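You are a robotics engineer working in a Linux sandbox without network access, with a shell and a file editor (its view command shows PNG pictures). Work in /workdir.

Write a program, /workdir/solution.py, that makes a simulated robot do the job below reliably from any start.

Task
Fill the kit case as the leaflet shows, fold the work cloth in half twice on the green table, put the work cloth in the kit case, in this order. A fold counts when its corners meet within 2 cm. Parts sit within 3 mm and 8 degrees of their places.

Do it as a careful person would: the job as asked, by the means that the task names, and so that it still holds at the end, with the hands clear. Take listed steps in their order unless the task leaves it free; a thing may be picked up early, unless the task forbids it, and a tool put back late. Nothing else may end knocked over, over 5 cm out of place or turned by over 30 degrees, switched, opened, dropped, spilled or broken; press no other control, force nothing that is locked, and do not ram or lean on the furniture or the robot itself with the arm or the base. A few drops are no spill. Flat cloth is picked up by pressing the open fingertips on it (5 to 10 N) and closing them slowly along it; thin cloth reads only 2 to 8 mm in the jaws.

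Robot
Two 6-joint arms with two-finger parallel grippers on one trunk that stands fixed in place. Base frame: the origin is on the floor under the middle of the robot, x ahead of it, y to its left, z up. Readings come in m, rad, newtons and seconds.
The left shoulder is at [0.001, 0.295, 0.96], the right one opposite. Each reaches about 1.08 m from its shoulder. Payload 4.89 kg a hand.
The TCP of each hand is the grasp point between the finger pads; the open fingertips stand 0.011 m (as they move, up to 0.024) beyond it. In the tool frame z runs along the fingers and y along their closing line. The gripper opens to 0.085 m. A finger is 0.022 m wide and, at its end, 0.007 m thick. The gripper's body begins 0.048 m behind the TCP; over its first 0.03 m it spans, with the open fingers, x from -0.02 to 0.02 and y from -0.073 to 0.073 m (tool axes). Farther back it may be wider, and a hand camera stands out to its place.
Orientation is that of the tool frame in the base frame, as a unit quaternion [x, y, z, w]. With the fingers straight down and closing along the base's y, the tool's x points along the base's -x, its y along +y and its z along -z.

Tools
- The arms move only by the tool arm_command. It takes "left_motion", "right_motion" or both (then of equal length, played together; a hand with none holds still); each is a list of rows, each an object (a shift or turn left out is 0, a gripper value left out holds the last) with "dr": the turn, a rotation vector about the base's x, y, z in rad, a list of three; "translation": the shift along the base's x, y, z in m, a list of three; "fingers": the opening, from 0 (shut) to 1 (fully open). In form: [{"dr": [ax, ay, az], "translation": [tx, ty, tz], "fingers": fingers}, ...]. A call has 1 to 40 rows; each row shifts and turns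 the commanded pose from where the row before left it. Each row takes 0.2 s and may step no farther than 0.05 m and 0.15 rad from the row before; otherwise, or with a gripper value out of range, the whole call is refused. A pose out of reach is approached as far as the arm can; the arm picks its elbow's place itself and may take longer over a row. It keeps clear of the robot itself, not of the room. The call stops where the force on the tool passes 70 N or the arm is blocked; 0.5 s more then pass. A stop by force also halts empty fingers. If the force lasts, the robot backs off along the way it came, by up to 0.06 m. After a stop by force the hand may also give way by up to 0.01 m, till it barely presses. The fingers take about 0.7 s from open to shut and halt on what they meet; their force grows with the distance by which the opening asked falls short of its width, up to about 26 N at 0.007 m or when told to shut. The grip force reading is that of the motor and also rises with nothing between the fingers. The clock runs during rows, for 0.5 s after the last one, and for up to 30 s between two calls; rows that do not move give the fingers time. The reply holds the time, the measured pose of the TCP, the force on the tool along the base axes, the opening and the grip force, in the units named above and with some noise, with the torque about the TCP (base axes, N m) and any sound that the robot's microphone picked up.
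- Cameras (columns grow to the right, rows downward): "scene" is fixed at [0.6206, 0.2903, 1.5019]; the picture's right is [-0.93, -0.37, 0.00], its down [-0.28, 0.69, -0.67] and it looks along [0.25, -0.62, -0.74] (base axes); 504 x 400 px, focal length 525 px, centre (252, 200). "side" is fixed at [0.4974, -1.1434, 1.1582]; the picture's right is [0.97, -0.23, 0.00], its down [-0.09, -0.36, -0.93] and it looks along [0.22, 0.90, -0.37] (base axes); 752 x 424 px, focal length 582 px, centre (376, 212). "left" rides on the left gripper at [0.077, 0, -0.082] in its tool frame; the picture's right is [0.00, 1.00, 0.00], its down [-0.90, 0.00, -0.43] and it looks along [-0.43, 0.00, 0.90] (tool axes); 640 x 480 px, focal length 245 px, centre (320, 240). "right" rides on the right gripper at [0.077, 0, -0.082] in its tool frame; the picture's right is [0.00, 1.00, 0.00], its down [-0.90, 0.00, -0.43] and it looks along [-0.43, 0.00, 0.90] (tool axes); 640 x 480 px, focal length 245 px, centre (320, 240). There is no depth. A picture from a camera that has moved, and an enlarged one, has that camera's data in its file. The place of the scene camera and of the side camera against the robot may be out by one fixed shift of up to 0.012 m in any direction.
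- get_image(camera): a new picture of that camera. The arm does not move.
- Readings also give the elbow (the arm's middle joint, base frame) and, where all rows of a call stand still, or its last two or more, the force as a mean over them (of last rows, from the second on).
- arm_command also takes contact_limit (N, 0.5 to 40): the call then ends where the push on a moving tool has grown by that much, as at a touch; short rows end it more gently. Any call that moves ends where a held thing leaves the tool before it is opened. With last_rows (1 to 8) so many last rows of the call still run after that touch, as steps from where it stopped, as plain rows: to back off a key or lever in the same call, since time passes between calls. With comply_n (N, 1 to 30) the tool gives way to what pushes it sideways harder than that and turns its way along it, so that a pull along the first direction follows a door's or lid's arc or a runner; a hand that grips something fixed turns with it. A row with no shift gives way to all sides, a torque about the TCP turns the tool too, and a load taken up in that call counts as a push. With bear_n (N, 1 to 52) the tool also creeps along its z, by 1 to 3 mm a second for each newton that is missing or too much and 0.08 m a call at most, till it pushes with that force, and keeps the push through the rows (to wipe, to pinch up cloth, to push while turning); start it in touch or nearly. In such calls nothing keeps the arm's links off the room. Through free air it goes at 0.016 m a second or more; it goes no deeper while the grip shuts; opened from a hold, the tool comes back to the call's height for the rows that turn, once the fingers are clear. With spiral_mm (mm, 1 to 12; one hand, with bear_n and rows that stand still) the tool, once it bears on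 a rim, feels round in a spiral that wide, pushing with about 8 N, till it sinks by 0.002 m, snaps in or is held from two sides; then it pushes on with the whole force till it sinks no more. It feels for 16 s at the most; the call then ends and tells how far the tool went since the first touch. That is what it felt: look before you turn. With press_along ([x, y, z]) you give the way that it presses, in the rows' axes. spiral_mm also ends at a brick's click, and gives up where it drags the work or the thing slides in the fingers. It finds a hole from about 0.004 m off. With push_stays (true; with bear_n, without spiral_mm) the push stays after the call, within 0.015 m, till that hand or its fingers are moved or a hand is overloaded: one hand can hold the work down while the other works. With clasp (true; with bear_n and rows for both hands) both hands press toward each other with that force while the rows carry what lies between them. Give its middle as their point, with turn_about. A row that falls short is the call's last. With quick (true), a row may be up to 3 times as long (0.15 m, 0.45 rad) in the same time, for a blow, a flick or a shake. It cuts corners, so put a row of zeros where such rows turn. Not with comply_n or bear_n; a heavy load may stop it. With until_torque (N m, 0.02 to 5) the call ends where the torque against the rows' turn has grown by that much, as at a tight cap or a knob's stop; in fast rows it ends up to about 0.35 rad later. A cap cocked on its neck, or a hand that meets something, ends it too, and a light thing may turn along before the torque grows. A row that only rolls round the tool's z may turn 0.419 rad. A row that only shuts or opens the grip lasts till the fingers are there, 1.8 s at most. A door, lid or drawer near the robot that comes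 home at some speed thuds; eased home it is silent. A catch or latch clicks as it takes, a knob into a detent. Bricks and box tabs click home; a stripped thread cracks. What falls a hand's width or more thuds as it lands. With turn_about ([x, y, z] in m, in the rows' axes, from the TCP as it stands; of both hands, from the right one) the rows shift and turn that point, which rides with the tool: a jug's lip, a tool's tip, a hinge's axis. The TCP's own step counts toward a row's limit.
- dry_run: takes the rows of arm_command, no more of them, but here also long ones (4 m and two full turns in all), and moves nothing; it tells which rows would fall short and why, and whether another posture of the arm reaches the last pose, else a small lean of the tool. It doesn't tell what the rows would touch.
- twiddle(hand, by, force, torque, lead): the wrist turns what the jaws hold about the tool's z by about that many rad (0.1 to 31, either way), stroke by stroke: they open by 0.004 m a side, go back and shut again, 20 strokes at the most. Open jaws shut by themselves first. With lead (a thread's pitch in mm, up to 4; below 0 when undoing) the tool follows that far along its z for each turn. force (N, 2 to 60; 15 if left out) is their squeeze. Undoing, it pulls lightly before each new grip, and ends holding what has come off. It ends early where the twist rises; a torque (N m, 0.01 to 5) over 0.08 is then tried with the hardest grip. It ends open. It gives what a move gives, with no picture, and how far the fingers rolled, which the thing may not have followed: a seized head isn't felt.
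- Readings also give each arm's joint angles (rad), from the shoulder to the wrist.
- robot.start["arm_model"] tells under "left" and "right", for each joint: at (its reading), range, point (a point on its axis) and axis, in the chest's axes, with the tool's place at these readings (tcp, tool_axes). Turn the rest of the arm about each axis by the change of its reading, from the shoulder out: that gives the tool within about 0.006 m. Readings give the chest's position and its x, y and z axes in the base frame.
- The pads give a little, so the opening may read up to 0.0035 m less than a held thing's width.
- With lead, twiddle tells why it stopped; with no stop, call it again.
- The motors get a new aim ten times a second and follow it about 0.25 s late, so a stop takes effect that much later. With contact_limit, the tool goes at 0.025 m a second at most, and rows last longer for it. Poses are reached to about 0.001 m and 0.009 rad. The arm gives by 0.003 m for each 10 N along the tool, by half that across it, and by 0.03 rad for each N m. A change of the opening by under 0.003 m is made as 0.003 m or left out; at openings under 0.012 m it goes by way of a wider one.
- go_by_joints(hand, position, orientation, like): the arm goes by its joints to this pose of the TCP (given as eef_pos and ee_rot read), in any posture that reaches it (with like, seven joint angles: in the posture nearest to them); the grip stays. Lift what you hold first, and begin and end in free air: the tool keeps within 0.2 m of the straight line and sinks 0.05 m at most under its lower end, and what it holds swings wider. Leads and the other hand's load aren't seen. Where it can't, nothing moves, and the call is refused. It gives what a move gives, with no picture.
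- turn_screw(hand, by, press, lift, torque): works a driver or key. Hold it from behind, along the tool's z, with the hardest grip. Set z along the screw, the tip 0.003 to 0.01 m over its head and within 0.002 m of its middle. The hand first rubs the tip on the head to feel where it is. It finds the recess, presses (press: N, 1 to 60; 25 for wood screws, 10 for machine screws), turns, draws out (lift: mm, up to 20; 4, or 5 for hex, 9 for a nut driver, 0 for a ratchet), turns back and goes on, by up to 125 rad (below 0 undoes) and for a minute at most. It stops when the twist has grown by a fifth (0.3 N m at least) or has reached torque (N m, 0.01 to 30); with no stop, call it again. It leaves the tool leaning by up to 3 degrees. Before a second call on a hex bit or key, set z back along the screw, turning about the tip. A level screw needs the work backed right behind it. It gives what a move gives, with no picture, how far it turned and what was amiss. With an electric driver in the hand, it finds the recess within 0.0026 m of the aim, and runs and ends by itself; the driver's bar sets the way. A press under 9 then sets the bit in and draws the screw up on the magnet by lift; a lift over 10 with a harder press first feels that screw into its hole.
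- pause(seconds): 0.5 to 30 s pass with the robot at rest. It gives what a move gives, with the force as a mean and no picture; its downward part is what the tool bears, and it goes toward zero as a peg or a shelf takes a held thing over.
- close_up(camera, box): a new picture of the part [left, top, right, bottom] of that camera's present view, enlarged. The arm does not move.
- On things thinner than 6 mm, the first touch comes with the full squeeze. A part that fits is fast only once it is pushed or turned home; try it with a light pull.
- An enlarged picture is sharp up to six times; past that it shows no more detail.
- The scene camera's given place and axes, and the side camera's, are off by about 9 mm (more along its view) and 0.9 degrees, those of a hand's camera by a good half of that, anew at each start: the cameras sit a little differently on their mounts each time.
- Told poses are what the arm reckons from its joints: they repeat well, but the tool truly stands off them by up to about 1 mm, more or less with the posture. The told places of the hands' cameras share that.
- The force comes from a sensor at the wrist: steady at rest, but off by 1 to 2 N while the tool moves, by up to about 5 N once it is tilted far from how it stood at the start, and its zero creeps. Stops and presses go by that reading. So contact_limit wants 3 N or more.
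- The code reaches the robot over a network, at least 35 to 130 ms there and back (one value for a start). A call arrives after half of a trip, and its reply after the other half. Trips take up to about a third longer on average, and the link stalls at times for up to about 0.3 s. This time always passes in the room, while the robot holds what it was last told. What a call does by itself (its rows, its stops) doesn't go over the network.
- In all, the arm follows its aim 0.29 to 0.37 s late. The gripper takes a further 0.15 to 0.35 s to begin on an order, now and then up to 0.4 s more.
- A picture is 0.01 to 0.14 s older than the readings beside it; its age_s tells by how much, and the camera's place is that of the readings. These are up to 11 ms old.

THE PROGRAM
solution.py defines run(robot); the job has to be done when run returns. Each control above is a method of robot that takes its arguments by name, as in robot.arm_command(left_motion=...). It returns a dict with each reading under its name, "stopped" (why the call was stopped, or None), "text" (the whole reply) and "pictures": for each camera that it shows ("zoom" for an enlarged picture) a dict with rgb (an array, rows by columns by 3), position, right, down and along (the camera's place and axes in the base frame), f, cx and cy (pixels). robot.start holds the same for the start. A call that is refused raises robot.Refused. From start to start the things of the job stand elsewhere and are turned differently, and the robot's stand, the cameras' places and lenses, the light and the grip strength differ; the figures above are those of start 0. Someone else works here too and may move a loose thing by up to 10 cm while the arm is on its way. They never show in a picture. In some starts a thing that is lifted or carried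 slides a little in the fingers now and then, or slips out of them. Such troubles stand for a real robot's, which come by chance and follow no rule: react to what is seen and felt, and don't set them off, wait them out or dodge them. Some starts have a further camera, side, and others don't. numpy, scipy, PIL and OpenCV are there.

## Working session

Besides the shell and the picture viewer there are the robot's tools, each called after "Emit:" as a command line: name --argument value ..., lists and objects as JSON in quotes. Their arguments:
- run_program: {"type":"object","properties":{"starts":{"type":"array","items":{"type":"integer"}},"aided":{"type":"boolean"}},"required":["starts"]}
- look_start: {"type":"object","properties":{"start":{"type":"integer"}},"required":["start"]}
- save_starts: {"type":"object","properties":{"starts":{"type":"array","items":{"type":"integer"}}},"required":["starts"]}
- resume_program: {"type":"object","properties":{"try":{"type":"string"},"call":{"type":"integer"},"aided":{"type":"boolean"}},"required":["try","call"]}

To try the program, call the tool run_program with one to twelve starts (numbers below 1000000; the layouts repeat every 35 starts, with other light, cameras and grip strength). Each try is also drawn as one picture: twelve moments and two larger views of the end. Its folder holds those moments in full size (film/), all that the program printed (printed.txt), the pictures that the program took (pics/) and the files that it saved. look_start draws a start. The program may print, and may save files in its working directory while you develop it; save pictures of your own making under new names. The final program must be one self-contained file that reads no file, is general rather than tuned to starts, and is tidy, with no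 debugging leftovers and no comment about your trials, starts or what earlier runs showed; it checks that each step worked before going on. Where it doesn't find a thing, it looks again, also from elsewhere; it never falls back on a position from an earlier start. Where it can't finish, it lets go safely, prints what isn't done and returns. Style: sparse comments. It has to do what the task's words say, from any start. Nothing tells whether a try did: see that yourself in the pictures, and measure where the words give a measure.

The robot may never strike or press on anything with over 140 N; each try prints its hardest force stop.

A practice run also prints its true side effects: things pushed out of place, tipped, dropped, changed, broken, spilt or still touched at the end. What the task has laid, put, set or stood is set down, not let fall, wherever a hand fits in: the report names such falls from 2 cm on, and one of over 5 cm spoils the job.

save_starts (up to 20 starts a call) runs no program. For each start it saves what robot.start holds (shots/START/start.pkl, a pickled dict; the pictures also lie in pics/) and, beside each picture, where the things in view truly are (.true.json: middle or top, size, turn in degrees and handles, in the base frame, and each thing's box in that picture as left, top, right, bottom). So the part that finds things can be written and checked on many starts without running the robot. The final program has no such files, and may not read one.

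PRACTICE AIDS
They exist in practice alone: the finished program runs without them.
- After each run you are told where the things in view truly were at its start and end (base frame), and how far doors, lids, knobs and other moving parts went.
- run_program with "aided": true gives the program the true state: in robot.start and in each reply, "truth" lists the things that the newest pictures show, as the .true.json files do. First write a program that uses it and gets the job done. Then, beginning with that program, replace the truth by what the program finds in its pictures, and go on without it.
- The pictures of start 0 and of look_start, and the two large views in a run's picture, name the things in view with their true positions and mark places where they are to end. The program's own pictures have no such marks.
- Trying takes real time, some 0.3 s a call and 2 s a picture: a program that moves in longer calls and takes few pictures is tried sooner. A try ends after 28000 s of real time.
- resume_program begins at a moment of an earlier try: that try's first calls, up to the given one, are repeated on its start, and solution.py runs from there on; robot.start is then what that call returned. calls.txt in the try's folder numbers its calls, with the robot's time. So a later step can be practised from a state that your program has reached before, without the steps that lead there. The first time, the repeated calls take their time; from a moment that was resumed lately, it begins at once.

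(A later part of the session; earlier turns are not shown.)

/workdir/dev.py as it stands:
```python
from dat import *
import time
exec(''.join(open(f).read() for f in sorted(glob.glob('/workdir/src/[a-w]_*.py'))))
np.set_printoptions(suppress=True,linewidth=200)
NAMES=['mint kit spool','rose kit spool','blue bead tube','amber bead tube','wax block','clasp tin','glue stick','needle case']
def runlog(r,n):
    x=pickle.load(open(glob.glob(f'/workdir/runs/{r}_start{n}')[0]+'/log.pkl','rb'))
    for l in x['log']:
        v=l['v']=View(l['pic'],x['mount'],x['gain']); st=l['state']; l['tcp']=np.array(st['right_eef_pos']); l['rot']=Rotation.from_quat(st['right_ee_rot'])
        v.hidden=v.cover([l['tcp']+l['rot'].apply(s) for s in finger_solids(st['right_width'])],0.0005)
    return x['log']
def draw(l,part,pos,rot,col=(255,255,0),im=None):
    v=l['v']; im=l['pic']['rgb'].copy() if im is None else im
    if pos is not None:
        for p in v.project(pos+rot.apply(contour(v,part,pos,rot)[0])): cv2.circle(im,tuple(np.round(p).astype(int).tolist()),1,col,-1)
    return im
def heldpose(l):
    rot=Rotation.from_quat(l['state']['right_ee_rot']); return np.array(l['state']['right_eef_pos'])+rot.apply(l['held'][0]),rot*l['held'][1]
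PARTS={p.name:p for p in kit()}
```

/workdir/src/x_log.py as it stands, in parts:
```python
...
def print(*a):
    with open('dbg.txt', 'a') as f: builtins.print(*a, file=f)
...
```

```bash
cd /workdir && cat src/f_fold.py
```

```text
def hand_gap(p, width, obstacles):
    """Least distance to the points from the gripper's thin linkage, its core, the box on its back and its camera."""
    x, y, z = attitude(p).inv().apply(obstacles - p[:3]).T
    finger = width / 2 + 0.013
    links = np.interp(-z, [0.04, 0.046, 0.1, 0.125], [finger, finger + 0.017, 0.069, 0.038])
    core = [np.interp(-z, [0.04, 0.06, 0.12, 0.125], half)
            for half in ([0.011, 0.02, 0.02, 0.038], [finger, finger, 0.03, 0.038])]
    solids = ([abs(x) - 0.0135, abs(y) - links, z], [abs(x) - core[0], abs(y) - core[1], z],
              [abs(x + 0.042) - 0.012, abs(y) - 0.02, abs(z + 0.127) - 0.021],
              [abs(x - 0.075) - 0.028, abs(y) - 0.024, abs(z + 0.115) - 0.022])
    return min(np.max(gaps, axis=0).min() for gaps in solids)


class Stance:
    """The hands' poses for the first fold; far is where the cloth's ends are to land, in the cloth's frame."""

    SPOTS = {"left": 0.102, "right": -0.102}
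    BIAS = {"left": 0.0, "right": -0.0015}
    LIFT = [(-0.01, 0.14, 35), (0, 0.13, 40)]
    LAY = [(-0.02, 0.105, 40), (-0.06, 0.08, 45), (-0.11, 0.045, 50), (-0.14, 0.022, 50)]
    LEAVE = [(-0.17, 0.04, 45), (-0.18, 0.10, 30), (-0.17, 0.15, 20)]

    def __init__(self, frame, lean, more, far):
        self.frame, self.lean, self.more, self.far = frame, lean, more, far

    def hands(self, x, z, roll):
        """Both hands on a line across the cloth, each with its lower fingertip corner over its spot."""
        leans = self.lean + self.more * np.clip((z - 0.03) / 0.07, 0, 1), 0.0
        return {hand: pose(self.frame.world((self.far + x, spot - 0.011 * np.cos(t) * np.sign(t))),
                           TABLE + z + 0.011 * np.sin(t), self.frame.yaw + np.pi / 2, -roll * DEG, -t)
                for (hand, spot), t in zip(self.SPOTS.items(), leans)}

    def path(self, points):
        return {hand: [self.hands(*p)[hand] for p in points] for hand in self.SPOTS}

    def centre_on(self, cloth):
        left, right = (cloth.world(cloth.halfway(y) + [self.BIAS[hand], 0]) for hand, y in self.SPOTS.items())
        self.frame = Frame((left + right) / 2, -np.arctan2(*(left - right)))


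class Folder:
    """Folds the cloth twice and lays it in the bay."""

    SIZES = [(0.26, 0.26), (0.26, 0.128), (0.126, 0.128)]
    PINCH, SCOOP = 0.03, 0.06
    APPROACH = [(0.055, 0.03, 42), (0.05, -0.03, 47), (0.012, -0.028, 50), (0.006, 0.004, 50)]
    ARC = [(-0.95, 0.035, 47), (-0.7, 0.062, 25), (-0.2, 0.072, -5), (0.35, 0.058, -32), (0.75, 0.035, -40),
           (1, 0.018, -40)]
    HOIST = [(0.005, 0.035, 5), (0.04, 0.1, 25), (0.08, 0.165, 30)]
    DRAPE = [(0.085, 0.125), (0.078, 0.1), (0.052, 0.075), (0.022, 0.045), (0, 0.022)]

    def __init__(self, cell):
        self.cell = cell
        self.cloth, self.edges = None, None
        self.folds, self.stowed = 0, False

    def run(self):
        """Each round takes the step that the cloth's outline calls for, so a step that failed comes again."""
        self.survey()
        for _ in range(10):
            self.lay_out()
            self.folds = self.count_folds()
            (self.first_fold, self.second_fold, self.stow)[self.folds]()
            if self.stowed:
                return
        raise Trouble("the cloth could not be handled")

    def count_folds(self):
        cloth = self.cloth
        if cloth.size[1] > 1.5 * cloth.size[0]:
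            cloth = self.cloth = cloth.turned(np.pi / 2)
        for folds, size in enumerate(self.SIZES):
            if np.abs(cloth.size - size).max() < 0.02:
                return folds
        raise Trouble("the cloth lies askew or rumpled")

    def survey(self):
        cell = self.cell
        for aside, height in ((-0.2, 0.42), (-0.3, 0.44), (-0.1, 0.4)):
            view = cell.overlook(cell.case.world((-0.02, aside)), 0.6, height)
            self.edges = table_edges(view, cell.case)
            if self.edges is not None and cell.check_case(view):
                self.cloth = find_cloth(view, cell.case.world((0, -0.3)), 0.4, 0.0, self.edges, TABLE + 0.002)
                if self.cloth:
                    return
        raise Trouble("the cloth was not found")

    def see(self):
        """The cloth as it shows from above, in a frame turned about as it is thought to be."""
        xy, best = self.cloth.xy, None
        for half, height in ((0.27, 0.36), (0.4, 0.42), (0.55, 0.44)):
            view = self.cell.overlook(np.maximum(xy, self.edges + 0.1), half, height)
            seen = find_cloth(view, xy, half, self.cloth.yaw, self.edges, TABLE + 0.002)
            if seen:
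                xy, best = seen.xy, seen
                if np.all((seen.world(seen.outline[~seen.sure]) - self.edges).min(axis=1) < 0.006):
                    break
        if not best:
            raise Trouble("the cloth was lost from sight")
        return best

    def obstacles(self):
        rim = self.cell.case.world(rectangle(Case.HALF, 60)[0])
        return np.vstack([level(rim, RIM)] + [part.body() for part in self.cell.parts])

    def unmoved(self):
        return self.cloth.agreement(self.cell.look(), self.edges) > 0.9

    def shove(self, goal, spot=(0, 0), top=TABLE):
        """Presses the open fingers on that spot of the cloth and slides it into the given frame."""
        cell, frames = self.cell, (self.cloth, goal)
        twist = np.pi / 2 * np.round((self.cloth.yaw + goal.yaw) / np.pi)
        tilts = [cell.reaching(f.world(spot), (top, top + 0.06), f.yaw - twist) for f in frames]
        if None in tilts:
            raise Trouble("the cloth is out of reach")
        z = top + 0.011 * np.sin(max(tilts)) - tip_rise(JAW)
        start, end = (pose(f.world(spot), z, f.yaw - twist, 0, max(tilts)) for f in frames)
        cell.travel(raised(start, 0.025), jaws=JAW)
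        if not self.unmoved():
            return
        self.touch("right", start)
        rows = cell.plan({"right": [at_height(end, cell.at()[2])]}, 0.015, 0.08)["right"]
        cell.play({"right": [{"translation": [0, 0, 0]}] * 2 + rows}, bear_n=4, press_along=[0, 0, -1])
        cell.move(raised(cell.at(), 0.06))
        self.cloth.xy, self.cloth.yaw = goal.xy, goal.yaw

    def touch(self, hand, goal):
        if not self.cell.move(**{hand: raised(goal, -0.012)}, contact_limit=3.5):
            raise Trouble("the table was not felt under the cloth")

    def bring(self, goal, spot=(0, 0)):
        """Slides the cloth until it is seen to lie in this frame."""
        for leeway in (0.005, 0.007, 0.009, 0.012, 0.015):
            if max(*np.abs(goal.local(self.cloth.xy)), 0.115 * abs(self.cloth.yaw - goal.yaw)) < leeway:
                return
            self.shove(goal, spot)
            if not self.cloth.follow(self.see()):
                self.lay_out()
        raise Trouble("the cloth could not be slid into place")

    def lay_out(self):
        """Brings the cloth wholly on the table and takes its outline."""
        for _ in range(4):
            self.cloth = self.see()
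            if self.cloth.whole:
                return
            middle = self.edges[0] + 0.2, (self.obstacles()[:, 1].min() + self.edges[1]) / 2
            self.shove(Frame(middle, self.cloth.yaw - wrap(self.cloth.yaw, np.pi / 2)))
        raise Trouble("the cloth could not be laid out")

    def stance(self):
        """Where to fold: the left hand has to reach over the case, for which the cloth may hang over the edge."""
        case, obstacles, options = self.cell.case, self.obstacles(), []
        for hang, yaw, gap in product(np.arange(0, 0.101, 0.02), (0.0, np.clip(case.yaw, -0.15, 0.15)),
                                      (0.012, 0.022, 0.035, 0.05)):
            frame = Frame((self.edges[0] + 0.135 - hang, case.xy[1] - 0.2), yaw)
            beside = frame.local(obstacles)
            frame.xy = frame.world((0, beside[beside[:, 0] < 0.16, 1].min() - gap - 0.13))
            far = max(0.055, self.edges[0] + 0.14 - frame.xy[0])
            over = self.edges[1] + 0.02 - frame.world((0, Stance.SPOTS["right"]))[1]
            for lean, more in product(np.arange(25, 46, 5) * DEG, (0, 10 * DEG)):
                stance = Stance(frame, lean, more, far)
                poses = [stance.hands(*p)["left"] for p in ((-far, 0, 0), *Stance.LIFT, *Stance.LAY[::3])]
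                excess = max(stretch("left", p) for p in poses) - 0.803
                room = min(hand_gap(p, self.PINCH, obstacles) for p in (poses[0], poses[-1]))
                flaws = sum(max(0, v) for v in (excess, 0.008 - room, over))
                options.append((hang / 0.08 + (lean + more / 2) / (20 * DEG) - 4 * gap + 200 * flaws, stance))
        return min(options, key=lambda o: o[0])[1]

    def sharpen(self):
        """Measures the cloth from close by; says whether it still lies as it did."""
        cell, cloth = self.cell, self.cloth
        before = cloth.xy
        cell.travel(pose(cloth.world((0, 0.07)), TABLE + 0.1, cloth.yaw + np.pi / 2), jaws=self.PINCH)
        seen = find_cloth(cell.look(), cloth.xy, 0.2, cloth.yaw, self.edges, TABLE + 0.0015)
        return bool(seen) and cloth.follow(seen) and np.linalg.norm(cloth.xy - before) < 0.006

    def first_fold(self):
        """Both hands pinch the midline, lift it until the halves hang together and lay it towards the robot."""
        cell = self.cell
        stance = self.stance()
        goal, far, lean = stance.frame, stance.far, stance.lean
        self.bring(goal, (max(-0.025, self.edges[0] + 0.035 - min(goal.xy[0], self.cloth.xy[0])), 0))
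        if not self.sharpen():
            return
        cloth = self.cloth
        stance.centre_on(cloth)
        down = stance.hands(-far, 0, 0)
        cell.move(down["right"] + [0, -0.03, 0.12, 0, 0, 0])
        cell.move(left=[pose((0.45, 0.0), 1.0, 0, 0, -lean / 2), down["left"] + [-0.05, 0.05, 0.2, -0.5, 0, 0]],
                  jaws=self.PINCH)
        cell.move(**stance.path([(-far, 0.08, 0), (-far, 0.012, 0)]))
        cell.move(**stance.path([(-far, 0.006, 0)]))
        if self.pinch(down) and self.carry(stance.path([(-far, 0.06, 10), *Stance.LIFT]), 0.02):
            self.carry(stance.path(Stance.LAY), 0.012)
            self.release(down, -1, 4)
            cell.move(**stance.path(Stance.LEAVE), step=0.015)
            cloth.xy, cloth.yaw = cloth.world((far - 0.09, 0)), cloth.yaw + np.pi / 2
        else:
            cell.move(**stance.path([(-far, 0.008, 0)]), step=0.012)
            cell.grip([self.PINCH], down)
            cell.move(**stance.path([(-far, 0.15, 0)]))
        cell.move(left=[pose((0.5, -0.1), 1.0, 1.0, 0, -lean / 2), Cell.PARK],
                  right=[pose(cell.at()[:2], 0.92, 0.9), pose(cell.at()[:2] + [0.05, 0], 0.98)], jaws=JAW)

    def empty(self, hands):
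        return [hand for hand in hands if self.cell.width(hand) < 0.0008]

    def pinch(self, spots):
        """Presses the fingertips on the cloth and shuts them along it; a hand that missed tries again."""
        cell, hands = self.cell, list(spots)
        widths = [self.PINCH] * 2 + list(np.linspace(self.PINCH, 0, 9)) + [0] * 4
        for force in (7, 8.5, 10):
            for hand in hands:
                self.touch(hand, raised(spots[hand], -tip_rise(self.PINCH)))
            if cell.grip(widths, hands, bear_n=force, press_along=[0, 0, -1]):
                cell.grip([0] * 5, hands, bear_n=force, press_along=[0, 0, -1])
            hands = self.empty(spots)
            if not hands:
                return True
            cell.move(**{hand: raised(spots[hand], 0.008) for hand in hands})
            cell.grip([self.PINCH], hands)
        return False

    def carry(self, paths, step):
        """Goes through the poses, also after a stop on the way; says whether the cloth is still held."""
        for _ in range(3):
            if not self.cell.move(**paths, step=step) or self.empty(paths):
                break
            nearest = np.argmin([self.cell.miss("right", p) for p in paths["right"]])
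            paths = {hand: path[nearest:] for hand, path in paths.items()}
        return not self.empty(paths)

    def release(self, hands, upper, steps):
        """Opens the leaning fingers while the lower one stays where it is."""
        shift = attitude(self.cell.at()).apply([0, 0.003 * upper, 0]).tolist()
        rows = [{"fingers": 0.1 * (k + 1), "translation": shift} for k in range(steps)]
        self.cell.play({hand: rows + [{"fingers": 0.1 * steps}] * 2 for hand in hands})

    def beside(self, x, tilt, out, z, roll, width=SCOOP):
        """The pose with the lower fingertip this far out from the table's side and above its top."""
        p = pose((x, self.edges[1] - out), TABLE + z, 0, roll * DEG, tilt)
        p[:3] += attitude(p).apply([0, width / 2, tip_rise(width)])
        return p

    def reaches(self, x, tilt):
        return all(stretch("right", self.beside(x, tilt, *p)) < 0.79 for p in self.APPROACH)

    def scoop(self, x, tilt=0.0):
        """Takes what juts over the table's side by its faces, the lower finger coming up from below."""
        cell = self.cell
        way = [self.beside(x, tilt, *p) for p in self.APPROACH]
        cell.travel(way[0], jaws=self.SCOOP)
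        if not self.unmoved():
            return False
        cell.move(way[1:], step=0.01)
        widths = np.linspace(self.SCOOP, 0.004, 9)[1:]
        rows = cell.plan({"right": [self.beside(x, tilt, *self.APPROACH[-1], w) for w in widths]})["right"]
        if cell.play({"right": [{**row, "fingers": w / JAW} for row, w in zip(rows, widths)] + [{"fingers": 0}] * 3}):
            cell.move(self.beside(x, tilt, *self.APPROACH[-1], widths[-1]), jaws=0)
        if self.empty(["right"]):
            cell.move(raised(cell.at(), 0.05), jaws=self.PINCH)
            return False
        return True

    def withdraw(self, side):
        p, way = self.cell.at(), side * heading(self.cell.at()[3] + np.pi / 2)
        self.cell.move([p + [*way * 0.03, 0.016, 0, 0, 0], p + [*way * 0.042, 0.06, 0, side * 20 * DEG, 0]], step=0.012)

    def berth(self):
        """The x for the second fold, and the hand's tilt, that keep the hand in reach and clear of the case."""
        obstacles, options = self.obstacles(), []
        for x, tilt in product(self.edges[0] + np.arange(0.14, 0.281, 0.02), np.arange(0, 21, 5) * DEG):
            if self.reaches(x + 0.012, tilt):
                room = min(hand_gap(pose((x, self.edges[1] + y), TABLE + z, 0, -40 * DEG, tilt), 0.026, obstacles)
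                           for y, z in ((0.23, 0.02), (0.255, 0.04)))
                options.append((min(room, 0.02) - 0.03 * tilt - 0.02 * abs(x - self.edges[0] - 0.22), x, tilt))
        if not options:
            raise Trouble("the table's side is out of reach")
        return max(options)[1:]

    def second_fold(self):
        """The right hand takes the strip's end at the table's side and carries it over to the other end."""
        cell = self.cell
        x, tilt = self.berth()
        self.bring(Frame((x, self.edges[1] + self.cloth.size[0] / 2 - 0.028), np.pi / 2))
        cloth = self.cloth
        if not self.scoop(cloth.world((cloth.corners[0] + cloth.corners[3]) / 2)[0], tilt):
            return
        start = cloth.local(cell.at())
        middle = (cloth.corners[0, 0] + cloth.corners[1, 0]) / 2
        radius = middle - start[0] - 0.004
        arc = [pose(cloth.world((middle + radius * u, start[1])), TABLE + z, cloth.yaw - np.pi / 2, roll * DEG, tilt)
               for u, z, roll in self.ARC]
        if self.carry({"right": arc}, 0.012):
            cloth.xy = cloth.world((0.065, 0))
        self.release(["right"], -1, 3)
        self.withdraw(1)

    def drape(self):
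        case = self.cell.case
        return [pose(case.world(Case.BAY + [-0.015, y - 0.032]), FLOOR + z, case.yaw, 45 * DEG) for y, z in self.DRAPE]

    def stow(self):
        """Takes the packet by its four open corners, and drapes it into the bay."""
        cell = self.cell
        x = next((x for x in self.edges[0] + np.arange(0.2, 0.1, -0.01) if self.reaches(x, 0.0)), self.edges[0] + 0.1)
        self.bring(Frame((x + 0.01, self.edges[1] + self.cloth.size[0] / 2 - 0.032), -np.pi / 2))
        if not self.scoop(self.cloth.world((self.cloth.size[0] / 2, -0.015))[0]):
            return
        lift = [cell.at() + [0, y, z, 0, -roll * DEG, 0] for y, z, roll in self.HOIST]
        if not (self.carry({"right": lift}, 0.015) and self.carry({"right": [raised(self.drape()[0], 0.04)]}, 0.02)):
            return
        if not cell.check_case(cell.look(level(cell.case.xy, FOAM), 0.3)):
            self.carry({"right": [raised(self.drape()[0], 0.12)]}, 0.02)
            cell.check_case(cell.look(level(cell.case.xy, FOAM), 0.4))
        self.carry({"right": [raised(self.drape()[0], 0.04), *self.drape()]}, 0.012)
        self.release(["right"], 1, 3)
        self.withdraw(-1)
        self.stowed = self.in_bay()

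    def in_bay(self):
        """Looks at the packet in the bay, and slides it off a wall that it rests on."""
        cell = self.cell
        for _ in range(3):
            view = cell.overlook(cell.case.world(Case.BAY), 0.2, 0.3)
            cell.check_case(view)
            bay = Frame(cell.case.world(Case.BAY), cell.case.yaw)
            seen = find_cloth(view, bay.xy, 0.17, bay.yaw, self.edges, FLOOR + 0.006)
            if not seen or np.any(np.abs(bay.local(seen.xy)) > Case.BAY_HALF):
                return False
            self.cloth = seen
            if seen.size.max() > 0.155:
                raise Trouble("the cloth came open in the case")
            if np.all(np.abs(bay.local(seen.world(seen.outline))) < Case.BAY_HALF + 0.003):
                return True
            self.shove(bay, seen.local(bay.xy) / 2, FLOOR)
        raise Trouble("the cloth rests on the wall of its bay")
```

```bash
cd /workdir && cat runs/063_start218/dbg.txt | cut -c1-220 | sed -n '/first_fold/,$p' | head -70; cat t38.py; ls runs/063_start218 runs/063_start218/film; tail -30 runs/063_start218/calls.txt | cut -c1-200
```

```text
first_fold [254]
   stance [ 0.703 -0.416] 0 lean 25 0 0.055 edges [ 0.568 -0.596]
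   [258] stop: touch [-0.7  0.6  2.7] 
   see [263] [ 0.704 -0.414] 0.4 size [259. 256.] area 657 True pred [1.  1.5] 0.4
   truth pairs [260, 260, 262, 263, 367, 372] [[-133, 128, 1], [-128, -132, 1], [134, -131, 1], [130, 129, 1]]
   follow True [ 0.704 -0.415] 0.3
   truth pairs [260, 260, 262, 263, 367, 372] [[-133, 128, 1], [-128, -132, 1], [134, -130, 1], [130, 130, 1]]
   follow True [ 0.704 -0.415] 0.3
   truth pairs [260, 260, 262, 263, 367, 372] [[-133, 129, 1], [-127, -131, 1], [135, -129, 1], [130, 131, 1]]
NOTE hands [[1.9, 91.3], [-1.2, -102.5]] bias 0.0 0.102
   [271] stop: touch [-0.4  0.5  1. ] 
   [272] stop: touch [-0.4  0.3  3.2] 
   pinch [273] True [(2.1, 6.4, 4.6), (2.1, 7.2, 1.4)]
   see [281] [ 0.669 -0.416] 88.9 size [258.  127.9] area 326 True pred [-0.  -0.5] -1.4
   truth pairs [2, 7, 259, 260, 260, 261] [[131, -66, 1], [-129, -66, 1], [-128, -68, 2], [132, -59, 2]]
RES fold1 L [-7.  1.] R [2. 1.] mid [ 1. -0.] size [258. 128.] 326
second_fold [281]
NOTE berth 0.22 0
   [285] stop: touch [-0.7  0.5  2.8] 
   see [290] [ 0.787 -0.483] 90.9 size [227.5 128.5] area 288 False pred [-0.7 12.8] 0.9
   truth pairs [6, 6, 255, 255, 256, 256] [[118, -67, 1], [-137, -64, -15], [-137, -67, -10], [118, -61, 2]]
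   follow True [ 0.787 -0.496] 90.3
   truth pairs [6, 6, 255, 255, 256, 256] [[132, -66, 1], [-123, -65, -15], [-123, -68, -10], [132, -60, 2]]
   pinch scoop [295] True 2.9 [2.  0.5 2.9]
   see [301] [ 0.788 -0.426] 93.8 size [119.3 129.1] area 166 True pred [1.  5.5] 3.5
   truth pairs [5, 6, 7, 7, 8, 8] [[55, -68, 1], [56, -66, 6], [62, -64, 4], [55, -61, 3]]
RES fold2 [ 4. -0.] max 8.0 mid [  5. -65.] moved [-2.  0.] size [119. 129.] 166
stow [301]
   [305] stop: touch [-0.8 -0.5  3. ] 
   see [311] [ 0.778 -0.554] -89.3 size [ 83.5 127.9] area 111 False pred [ 0.  14.7] 0.7
   truth pairs [7, 8, 9, 15, 15, 16] [[63, -69, -19], [71, -68, -5], [69, -65, -20], [64, -61, -16]]
   follow True [ 0.776 -0.571] -89.1
   truth pairs [7, 8, 9, 15, 15, 16] [[46, -66, -19], [54, -66, -5], [52, -63, -20], [47, -58, -16]]
   pinch scoop [316] True 12.0 [0.9 0.6 2.3]
   case True [-2.5  0.1] 0.17
   case True [-0.5  1.1] -0.2
RES bay True [-2.5 -1. ] [118.3 133.3]
RES end max 50.0 centre [-6.  1.] z 8.0 [1. 2. 1. 1.]
RES parts [(0, 0), (0, 0), (1, 0), (0, 0), (1, 0), (1, 0), (1, 0), (1, 0)]
from dev import *
import sys
from PIL import Image
L=runlog(sys.argv[1],int(sys.argv[2]))
ims=[cv2.resize(l['pic']['rgb'],(640,480)) for l in L if l['tag'] in sys.argv[3].split(',')]
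ims=[ims[int(i)] for i in sys.argv[4].split(',')] if len(sys.argv)>4 else ims
ims+= [ims[0]*0]*(len(ims)%2)
Image.fromarray(np.vstack([np.hstack(ims[i:i+2]) for i in range(0,len(ims),2)])).save('v/m.png')
runs/063_start218:
calls.txt
dbg.txt
film
film.png
log.pkl
pics
printed.txt
solution.py

runs/063_start218/film:
00_0s.png
01_29s.png
02_54s.png
03_77s.png
04_100s.png
05_128s.png
06_158s.png
07_201s.png
08_253s.png
09_330s.png
10_411s.png
11_510s.png
297 446.1 s arm_command
298 448.4 s arm_command
299 450.4 s arm_command
300 451.6 s arm_command
301 451.7 s close_up
302 456.0 s arm_command
303 457.2 s arm_command
304 457.3 s get_image
305 459.4 s arm_command
306 468.2 s arm_command
307 469.6 s arm_command
308 470.8 s arm_command
309 475.0 s arm_command
310 476.2 s arm_command
311 476.3 s close_up
312 479.3 s arm_command
313 480.5 s arm_command
314 480.6 s get_image
315 484.2 s arm_command
316 487.6 s arm_command
317 491.3 s arm_command
318 496.7 s arm_command
319 497.9 s arm_command
320 498.0 s close_up
321 503.0 s arm_command
322 504.8 s arm_command
323 507.1 s arm_command
324 508.9 s arm_command
325 510.1 s arm_command
326 510.2 s close_up
```

```bash
cd /workdir && python3 t38.py 063 218 stow,bay
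```

```text
(no output)
```

View /workdir/v/m.png

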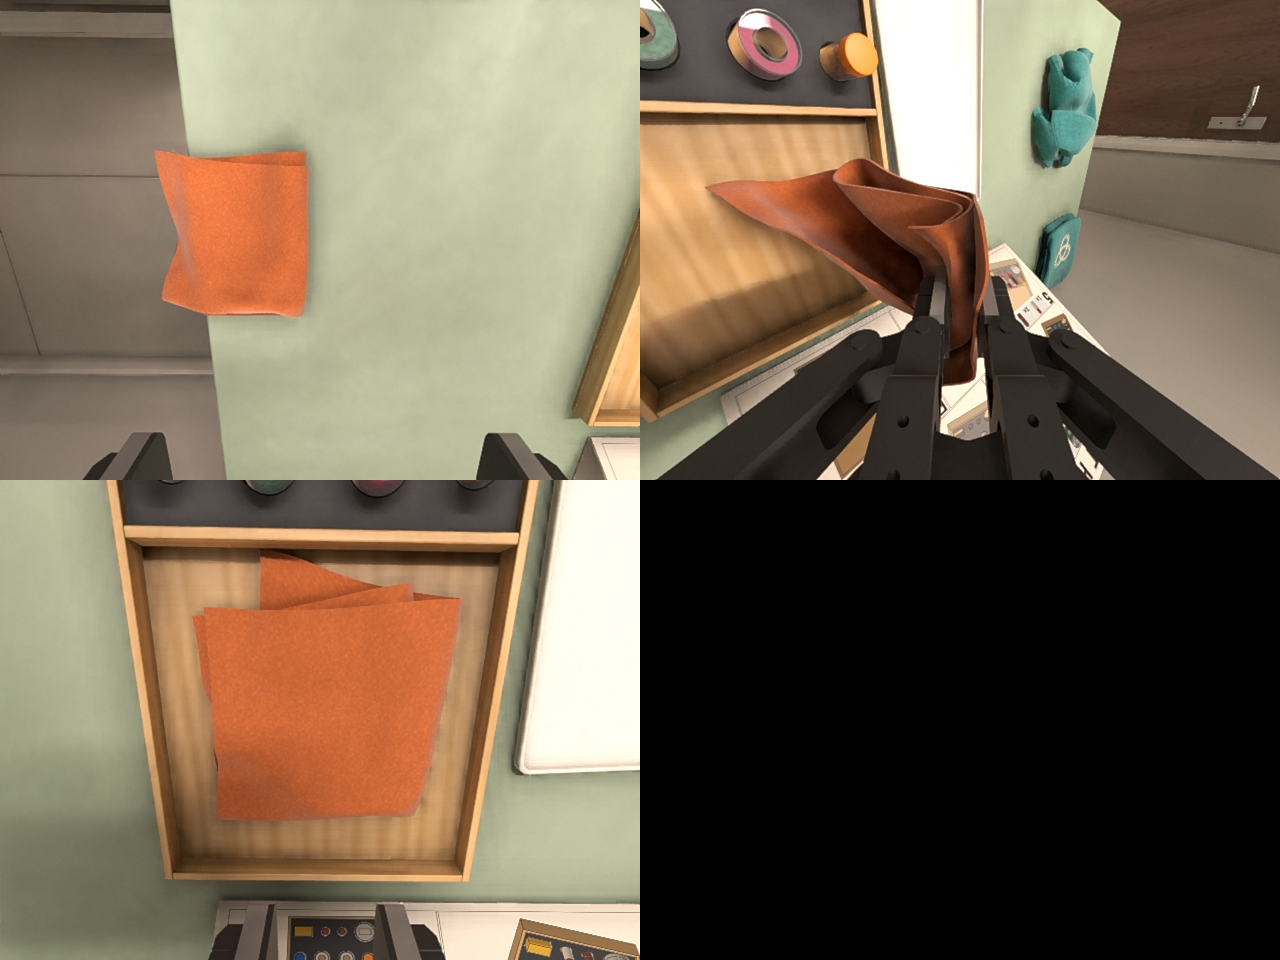

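```bash
cd /workdir && grep -h "pinch scoop" runs/0[5-6]*/dbg.txt | awk '{print $5}' | sort -n | uniq -c | tr '\n' ';'; echo; cat src/x_log.py
```

```text
      5 [;      1 [-0.2;      1 [-0.3;      1 [-0.4;      1 [-1.;      1 [-2.3;      1 [-3.1;      2 [0.1;      1 [0.4;      2 [0.5;      1 [0.8;      1 [1.2;      1 [1.5;      2 [1.8;      2 [1.9;      1 [2.5;      1 2.2;     13 2.3;     18 2.4;      5 2.5;      3 2.6;      1 2.7;      1 2.8;      2 2.9;      2 3.8;      2 3.9;      5 4.0;      6 4.1;      2 4.3;      5 4.4;      1 4.5;      1 4.7;      1 4.8;      2 5.1;      5 5.2;      3 5.3;      1 5.5;      2 5.6;      1 5.7;      1 5.8;      2 7.6;      1 12.0;      1 12.1;      1 60.5;


import pickle, time, builtins
def print(*a):
    with open('dbg.txt', 'a') as f: builtins.print(*a, file=f)
np.set_printoptions(suppress=True, linewidth=200)
NAMES = dict(zip([p.name for p in kit()], ['mint kit spool','rose kit spool','blue bead tube','amber bead tube','wax block','clasp tin','glue stick','needle case']))
class Spy:
    def __init__(s, robot):
        s.robot = robot; s.start = robot.start; s.Refused = robot.Refused; s.T = {}; s.log = []; s.take(robot.start); s.n = 0; s.last = robot.start; s.tag = ''; s.filler = None; s.trace = 0
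    def take(s, r):
        t = r.get('truth')
        if t:
            t = t['things'] if isinstance(t, dict) else t
            s.T.update({x['name'] + ('_top' if 'top' in x else ''): x for x in t})
    def __getattr__(s, name):
        def call(**kw):
            r = getattr(s.robot, name)(**kw); s.take(r); s.n += 1
            if 'right_eef_pos' in r: s.last = r
            if name in ('get_image', 'close_up'):
                s.log.append(dict(n=s.n, tag=s.tag, pic=list(r['pictures'].values())[0], T=dict(s.T), state={k: v for k, v in s.last.items() if k.startswith(('right_', 'left_'))}, held=getattr(SPY, 'filler', None) and SPY.filler.held, case=SPY.cell.case and (SPY.cell.case.xy, SPY.cell.case.yaw)))
            if name == 'arm_command' and (r['stopped'] or 'spiral_mm' in kw):
                print('   [%d] stop:' % s.n, 'touch' if 'changed by' in str(r['stopped']) else r['stopped'], np.round(r['right_contact_force'], 1), [l for l in r['text'].split('\n') if not l.startswith(('left', 'right', 'time', 'chest', 'truth', 'stopped'))] or '')
            return r
        return call
def hook(cls, name, after=None, before=None):
    old = getattr(cls, name)
    def new(self, *a, **k):
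        if before: before(self, *a, **k)
        r = old(self, *a, **k)
        if after: after(self, r, *a, **k)
        return r
    setattr(cls, name, new)
def mm(x): return np.round(np.array(x) * 1e3, 1)
def tru(part):
    t = SPY.T.get(NAMES[part.name]); return t
def err(part, pos, rot):
    t = tru(part)
    return (mm(pos + rot.apply(UP * part.height / 2) - t['centre']), 'tilt', t['tilt']) if t else ''
def settag(t): SPY.tag = t
hook(Cell, 'survey', lambda s, r: print('mount', mm(s.mount[:3]), 'case', s.case.xy.round(4), round(s.case.yaw / DEG, 1)))
hook(Cell, 'check_case', lambda s, r, v: print('   case', r, mm(s.case.world((-0.09, 0)) - s._c.world((-0.09, 0))), round((s.case.yaw - s._c.yaw) / DEG, 2)), lambda s, v: setattr(s, '_c', s.case))
hook(Filler, 'pick', lambda s, r, p: print('  pick', r, 'w', mm(s.cell.width()), *([mm(s.held[0]), np.round(s.grip[3:] / DEG), round(s.end / DEG)] if r else [])), lambda s, p: (print(p.name, '[%d]' % SPY.n), settag('pick ' + p.name)))
hook(Filler, 'spot', lambda s, r, p, span: print('   spot', span, r, *err(p, p.pos, p.rot)))
hook(Filler, 'place', lambda s, r, p: print('  place', p.seated), lambda s, p: settag('place ' + p.name))
def insp(s, r, view, part):
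    print('   held', round(r, 2), *err(part, part.pos, part.rot), 'w', mm(s.cell.width()))
hook(Filler, 'measure_held', insp, lambda s, *a: setattr(s, '_h', s.held))
hook(Filler, 'insert', lambda s, r, part, sp: print('   seat', r, mm(s.carried()[0] - level(s.cell.case.world(part.pocket), FLOOR)), s.cell.force().round(1), 'calls', SPY.n - s._n), lambda s, *a: setattr(s, '_n', SPY.n))
hook(Filler, 'sits', lambda s, r, v, p: print('   sits', r, mm(LAST['fit'][0] - p.pos), round(LAST['fit'][2], 2), *err(p, p.pos, p.rot)))
hook(Filler, 'confirm', lambda s, r, p: print('   confirm', r, *err(p, p.pos, p.rot), 'share', round(LAST['fit'][2], 2)))
LAST = {}
_fit = fit_part
def fit_part(*a, **k):
    LAST['fit'] = _fit(*a, **k); return LAST['fit']
def cl(tag, f=None):
    t = SPY.T.get('work cloth')
    if not t: return
    C = np.array(t.get('own_corners', t['corners'])); d = np.linalg.norm(C[:, None] - C, axis=2); iu = np.triu_indices(4, 1); ds = np.sort(d[iu])
    if f is not None: C = np.c_[f.local(C), C[:, 2] - TABLE]
    else: C = C - np.r_[C.mean(0)[:2], TABLE]
    print('  ', tag, 'pairs', np.round(ds * 1e3).astype(int).tolist(), np.round(C * 1e3).astype(int).tolist())
def sawn(s, r, *a, **k):
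    print('   see [%d]' % SPY.n, r.xy.round(3), round(r.yaw / DEG, 1), 'size', mm(r.size), 'area', round(r.area * 1e4), r.whole, 'pred', mm(r.xy - s.cloth.xy), round((r.yaw - s.cloth.yaw) / DEG, 1)); cl('truth', r)
hook(Folder, 'see', sawn)
hook(Cloth, 'follow', lambda s, r, seen: (print('   follow', r, s.xy.round(3), round(s.yaw / DEG, 1)), cl('truth', s)))
hook(Folder, 'stance', lambda s, r: print('   stance', r.frame.xy.round(3), round(r.frame.yaw / DEG), 'lean', round(r.lean / DEG), round(r.more / DEG), round(r.far, 3), 'edges', s.edges.round(3)))
hook(Folder, 'pinch', lambda s, r, h, *a: print('   pinch [%d]' % SPY.n, r, [(mm(s.cell.width(x)).item(), s.cell.force(x)[2].round(1).item(), mm(s.cell.at(x)[2] - TABLE).item()) for x in h]))
hook(Folder, 'scoop', lambda s, r, x, *a: print('   pinch scoop [%d]' % SPY.n, r, mm(s.cell.width()), s.cell.force().round(1)))
for name in ('first_fold', 'second_fold', 'stow'):
    hook(Folder, name, None, lambda s, name=name: (print(name, '[%d]' % SPY.n), settag(name)))
def C3():
    t = SPY.T.get('work cloth'); return np.array(t['own_corners'])
def fold_before(s, *a):
    if 'work cloth' not in SPY.T: return
    LAST['C'] = C3(); LAST['F'] = Frame(s.cloth.xy, s.cloth.yaw); LAST['off'] = LAST['F'].local(LAST['C'])
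def fold_after(s, r, *a, **k):
    if 'C' not in LAST: return
    F = LAST['F']; B = F.local(LAST.pop('C')); A = F.local(C3()); far = B[:, 0] > 0
    P = C3(); d = np.linalg.norm(P[:, None] - P, axis=2)
    if np.ptp(B[:, 1]) > 0.2:
        e = [A[far & (B[:, 1] * k > 0)][0] - A[~far & (B[:, 1] * k > 0)][0] for k in (1, -1)]
        print('RES fold1 L', mm(e[0]).round(), 'R', mm(e[1]).round(), 'mid', mm(B.mean(0)).round(), 'size', mm(r.size).round(), round(r.area * 1e4))
    elif np.ptp(B[:, 0]) > 0.2:
        print('RES fold2', mm(A[~far].mean(0) - A[far].mean(0)).round(), 'max', mm(d.max()).round(), 'mid', mm(B.mean(0)).round(), 'moved', mm(A[far].mean(0) - B[far].mean(0)).round(), 'size', mm(r.size).round(), round(r.area * 1e4))
hook(Folder, 'see', fold_after)
hook(Folder, 'pinch', None, fold_before)
hook(Folder, 'scoop', None, fold_before)
def trace(s, tag='', pics=False):
    SPY.get_image(camera='right')
    if pics: SPY.get_image(camera='left')
    if pics and 'side' in SPY.start['pictures']:
        c = SPY.start['pictures']['side']; d = np.array([c['right'], c['down'], c['along']]) @ (s.at()[:3] + [0, 0.04, -0.03] - np.array(c['position'])); u, v = c['cx'] + c['f'] * d[0] / d[2], c['cy'] + c['f'] * d[1] / d[2]
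        u = np.clip(u, 100, 652); v = np.clip(v, 75, 349); SPY.close_up(camera='side', box=[int(u - 100), int(v - 75), int(u + 100), int(v + 75)])
    C = C3(); F = LAST['F']; B = LAST['off']; order = np.argsort(B[:, 0] // 0.5 * 10 + B[:, 1])
    print('TR', tag, np.round(np.c_[F.local(C), C[:, 2] - TABLE][order] * 1e3).astype(int).tolist(), mm(s.width()))
def finale(cell):
    t = SPY.T.get('work cloth')
    if t:
        P = C3(); print('RES end max', mm(np.linalg.norm(P[:, None] - P, axis=2).max()).round(), 'centre', mm(cell.case.local(np.array(t['centre'])) - Case.BAY).round(), 'z', mm(t['centre'][2] - FLOOR).round(), mm(P[:, 2] - FLOOR).round())
def where(s, *a):
    if 'work cloth' not in SPY.T: return
    C = C3()[:, :2]; d = C[3] - C[2]; yaw = -np.arctan2(*d) - np.arctan2(2.0, 260); F = Frame((C[2] + C[3]) / 2 - turn(yaw) @ [0.1313, -0.001], yaw)
    if abs(yaw) < 0.5: print('NOTE hands', [mm(F.local(s.cell.at(x))).tolist() for x in ('left', 'right')], 'bias', mm(Stance.BIAS['left']), Stance.SPOTS['left'])
hook(Folder, 'pinch', None, where)
hook(Folder, 'berth', lambda s, r: print('NOTE berth', round(r[0] - s.edges[0], 2), round(r[1] / DEG)))
hook(Folder, 'unmoved', lambda s, r, *a: (r or print('NOTE unmoved False')) and SPY.log[-1].update(cloth=dict(s.cloth.__dict__), edges=s.edges, tag='unmoved'))
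hook(Folder, 'in_bay', lambda s, r: print('RES bay', r, *([mm(s.cell.case.local(s.cloth.xy) - Case.BAY), mm(s.cloth.size)] if s.cloth else [])), lambda s: settag('bay'))
hook(Filler, 'inspect', None, lambda s, parts, sides: sides[0] is not None and (print('inspect [%d]' % SPY.n), settag('inspect')))
hook(Filler, 'line_up', lambda s, r, p: r or print('   line_up False'))
def score(cell):
    T = SPY.T
    if 'kit case' not in T: return
    t = T['kit case']; F = Case(t['centre'][:2], (t['yaw'] + 90) * DEG)
    print('RES parts', [(int(np.linalg.norm(F.local(T[NAMES[p.name]]['centre']) - p.pocket) * 1e3), int(round((T[NAMES[p.name]]['centre'][2] - p.height / 2 - FLOOR) * 1e3))) for p in cell.parts])
```

```bash
cd /workdir && cat > t40.py <<'EOF'
import glob,re
rows=[]
for f in sorted(glob.glob('runs/0[4-9]*/dbg.txt')):
    t=open(f).read()
    if '\nstow' not in t: continue
    s=t[t.index('\nstow'):]
    ws=re.findall(r'pinch scoop \[\d+\] (\w+) ([\d.]+)',s)
    e=re.findall(r'RES end max ([\d.]+)',s)
    f2=re.findall(r'RES fold2 .*?max ([\d.]+)',t)
    last=[l for l in s.split('pinch scoop')[0].split('\n') if 'truth pairs' in l]
    if ws and e: rows.append((float(ws[-1][1]),f[5:-8],f2[-1:],e[-1],last[-1][15:] if last else ''))
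for r in sorted(rows): print(*r)
EOF
python3 t40.py | cut -c1-190
```

```text
3.8 054_start60 ['6.0'] 8.0 [5, 5, 6, 7, 8, 9] [[50, -66, -8], [53, -66, 0], [55, -67, -5], [51, -61, -6]]
3.8 063_start216 ['8.0'] 9.0 [4, 6, 8, 8, 8, 9] [[52, -66, -5], [53, -66, 3], [56, -66, 0], [53, -59, -2]]
3.9 055_start69 ['9.0'] 14.0 [7, 8, 9, 9, 14, 14] [[50, -62, -16], [53, -63, -2], [53, -62, -10], [51, -54, -13]]
3.9 063_start222 ['9.0'] 13.0 [4, 5, 9, 9, 10, 12] [[54, -64, -8], [52, -64, 1], [54, -64, -3], [55, -55, -6]]
4.0 055_start71 ['7.0'] 8.0 [5, 5, 6, 8, 9, 11] [[53, -63, -7], [52, -62, 4], [56, -64, -3], [53, -59, -4]]
4.0 055_start72 ['7.0'] 8.0 [5, 6, 7, 7, 8, 10] [[53, -68, -6], [54, -65, 4], [59, -67, -2], [52, -65, -2]]
4.0 059_start201 ['9.0'] 7.0 [4, 6, 6, 9, 9, 9] [[48, -68, -3], [52, -65, 4], [55, -66, 2], [47, -63, 1]]
4.0 059_start204 ['15.0'] 21.0 [3, 5, 6, 15, 17, 19] [[52, -61, -11], [47, -54, 2], [57, -62, -9], [56, -63, -12]]
4.0 063_start223 ['8.0'] 12.0 [5, 8, 8, 9, 13, 14] [[46, -66, -17], [50, -64, -4], [48, -66, -12], [48, -58, -15]]
4.1 054_start48 ['8.0'] 8.0 [6, 6, 7, 7, 8, 9] [[54, -66, -3], [55, -64, 6], [60, -65, 2], [54, -61, 0]]
4.1 054_start51 ['7.0'] 9.0 [4, 6, 7, 8, 10, 12] [[48, -66, -13], [52, -62, -2], [51, -62, -8], [50, -59, -11]]
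4.1 054_start58 ['8.0'] 9.0 [5, 6, 7, 8, 10, 11] [[53, -64, -14], [55, -63, -4], [55, -62, -9], [54, -56, -12]]
4.1 054_start62 ['8.0'] 11.0 [8, 8, 9, 11, 17, 20] [[46, -64, -19], [50, -64, 1], [49, -64, -10], [49, -58, -15]]
4.1 055_start89 ['6.0'] 7.0 [6, 6, 6, 7, 8, 10] [[51, -65, -9], [52, -64, 1], [55, -64, -5], [51, -60, -6]]
4.1 063_start221 ['11.0'] 12.0 [6, 6, 8, 10, 12, 13] [[50, -68, -16], [53, -65, -4], [52, -63, -10], [51, -58, -14]]
4.3 054_start56 ['6.0'] 8.0 [4, 6, 7, 8, 10, 13] [[49, -67, -13], [53, -64, -1], [53, -64, -9], [50, -61, -10]]
4.3 063_start219 ['8.0'] 10.0 [5, 5, 6, 10, 12, 14] [[54, -63, -10], [52, -62, 4], [56, -64, -5], [54, -59, -7]]
4.4 054_start57 ['8.0'] 8.0 [4, 6, 6, 7, 8, 10] [[52, -71, -4], [52, -65, 4], [58, -67, 0], [52, -66, 0]]
4.4 054_start59 ['7.0'] 9.0 [6, 6, 6, 7, 9, 11] [[52, -67, -6], [51, -65, 5], [57, -67, -2], [52, -63, -2]]
4.4 055_start64 ['8.0'] 10.0 [5, 6, 6, 9, 10, 10] [[54, -65, -9], [53, -64, 1], [55, -62, -4], [54, -57, -6]]
4.4 059_start207 ['7.0'] 8.0 [7, 9, 10, 12, 16, 21] [[45, -62, -21], [51, -62, -1], [51, -62, -13], [48, -56, -15]]
4.4 059_start211 ['7.0'] 10.0 [5, 6, 6, 7, 9, 11] [[53, -67, -5], [51, -62, 5], [57, -65, -1], [53, -62, -2]]
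4.5 055_start63 ['9.0'] 8.0 [5, 6, 7, 8, 11, 11] [[51, -66, -13], [52, -64, -2], [52, -64, -8], [52, -58, -11]]
4.7 059_start203 ['9.0'] 7.0 [5, 7, 8, 8, 9, 10] [[49, -65, -5], [52, -64, 4], [56, -66, -3], [48, -61, -2]]
4.8 063_start229 ['7.0'] 9.0 [5, 5, 7, 8, 8, 9] [[51, -65, -9], [52, -64, -1], [53, -66, -5], [51, -58, -7]]
5.1 059_start208 ['7.0'] 9.0 [4, 5, 5, 9, 9, 11] [[52, -62, -8], [53, -60, 3], [56, -62, -5], [53, -59, -6]]
5.1 063_start200 ['7.0'] 12.0 [6, 6, 7, 10, 13, 15] [[55, -63, -12], [54, -63, 3], [57, -64, -6], [55, -58, -9]]
5.2 055_start66 ['6.0'] 10.0 [5, 6, 6, 9, 10, 12] [[55, -63, -7], [53, -61, 5], [59, -63, -3], [55, -59, -4]]
5.2 059_start206 ['9.0'] 12.0 [6, 6, 7, 10, 11, 13] [[50, -63, -11], [51, -65, 0], [52, -65, -6], [52, -56, -9]]
5.2 059_start209 ['7.0'] 7.0 [5, 6, 7, 7, 7, 8] [[51, -65, -5], [53, -63, 3], [56, -62, -1], [51, -59, -2]]
5.2 063_start217 ['8.0'] 9.0 [4, 5, 6, 7, 7, 10] [[52, -69, -5], [51, -64, 4], [56, -66, 0], [53, -64, -1]]
5.2 063_start224 ['6.0'] 11.0 [5, 7, 7, 7, 10, 10] [[53, -64, -9], [53, -65, 1], [56, -65, -5], [54, -58, -6]]
5.3 054_start50 ['9.0'] 7.0 [4, 5, 6, 7, 7, 8] [[51, -69, -3], [54, -67, 4], [57, -67, 1], [50, -65, 0]]
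5.3 055_start85 ['9.0'] 10.0 [5, 6, 6, 7, 8, 10] [[51, -70, -5], [52, -65, 4], [57, -67, -1], [52, -65, -2]]
5.3 059_start202 ['9.0'] 7.0 [6, 6, 7, 8, 9, 9] [[51, -65, -4], [54, -63, 4], [58, -64, -1], [50, -60, -1]]
5.5 055_start67 ['7.0'] 8.0 [5, 6, 6, 6, 7, 9] [[46, -69, -9], [48, -66, -1], [50, -68, -5], [47, -63, -7]]
5.6 054_start52 ['7.0'] 11.0 [4, 5, 5, 6, 8, 8] [[56, -66, -2], [52, -64, 5], [59, -67, 3], [55, -64, 1]]
5.6 059_start205 ['8.0'] 12.0 [4, 4, 6, 17, 18, 21] [[51, -61, -18], [54, -59, 3], [53, -63, -13], [53, -59, -15]]
5.7 063_start220 ['8.0'] 8.0 [6, 6, 6, 8, 9, 9] [[50, -64, -6], [51, -65, 2], [55, -65, -3], [50, -58, -4]]
5.8 054_start61 ['8.0'] 11.0 [4, 5, 8, 9, 9, 11] [[53, -62, -8], [54, -62, 1], [55, -62, -3], [53, -54, -6]]
7.6 055_start70 ['9.0'] 11.0 [6, 6, 8, 11, 16, 16] [[45, -66, -21], [53, -65, -7], [48, -63, -17], [46, -58, -19]]
7.6 059_start210 ['10.0'] 13.0 [2, 7, 9, 15, 17, 22] [[42, -66, -22], [50, -60, -2], [48, -62, -17], [46, -62, -18]]
12.0 063_start218 ['8.0'] 50.0 [7, 8, 9, 15, 15, 16] [[46, -66, -19], [54, -66, -5], [52, -63, -20], [47, -58, -16]]
12.1 063_start215 ['6.0'] 7.0 [6, 6, 7, 13, 15, 18] [[45, -66, -18], [51, -64, -1], [49, -65, -14], [46, -60, -15]]
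```

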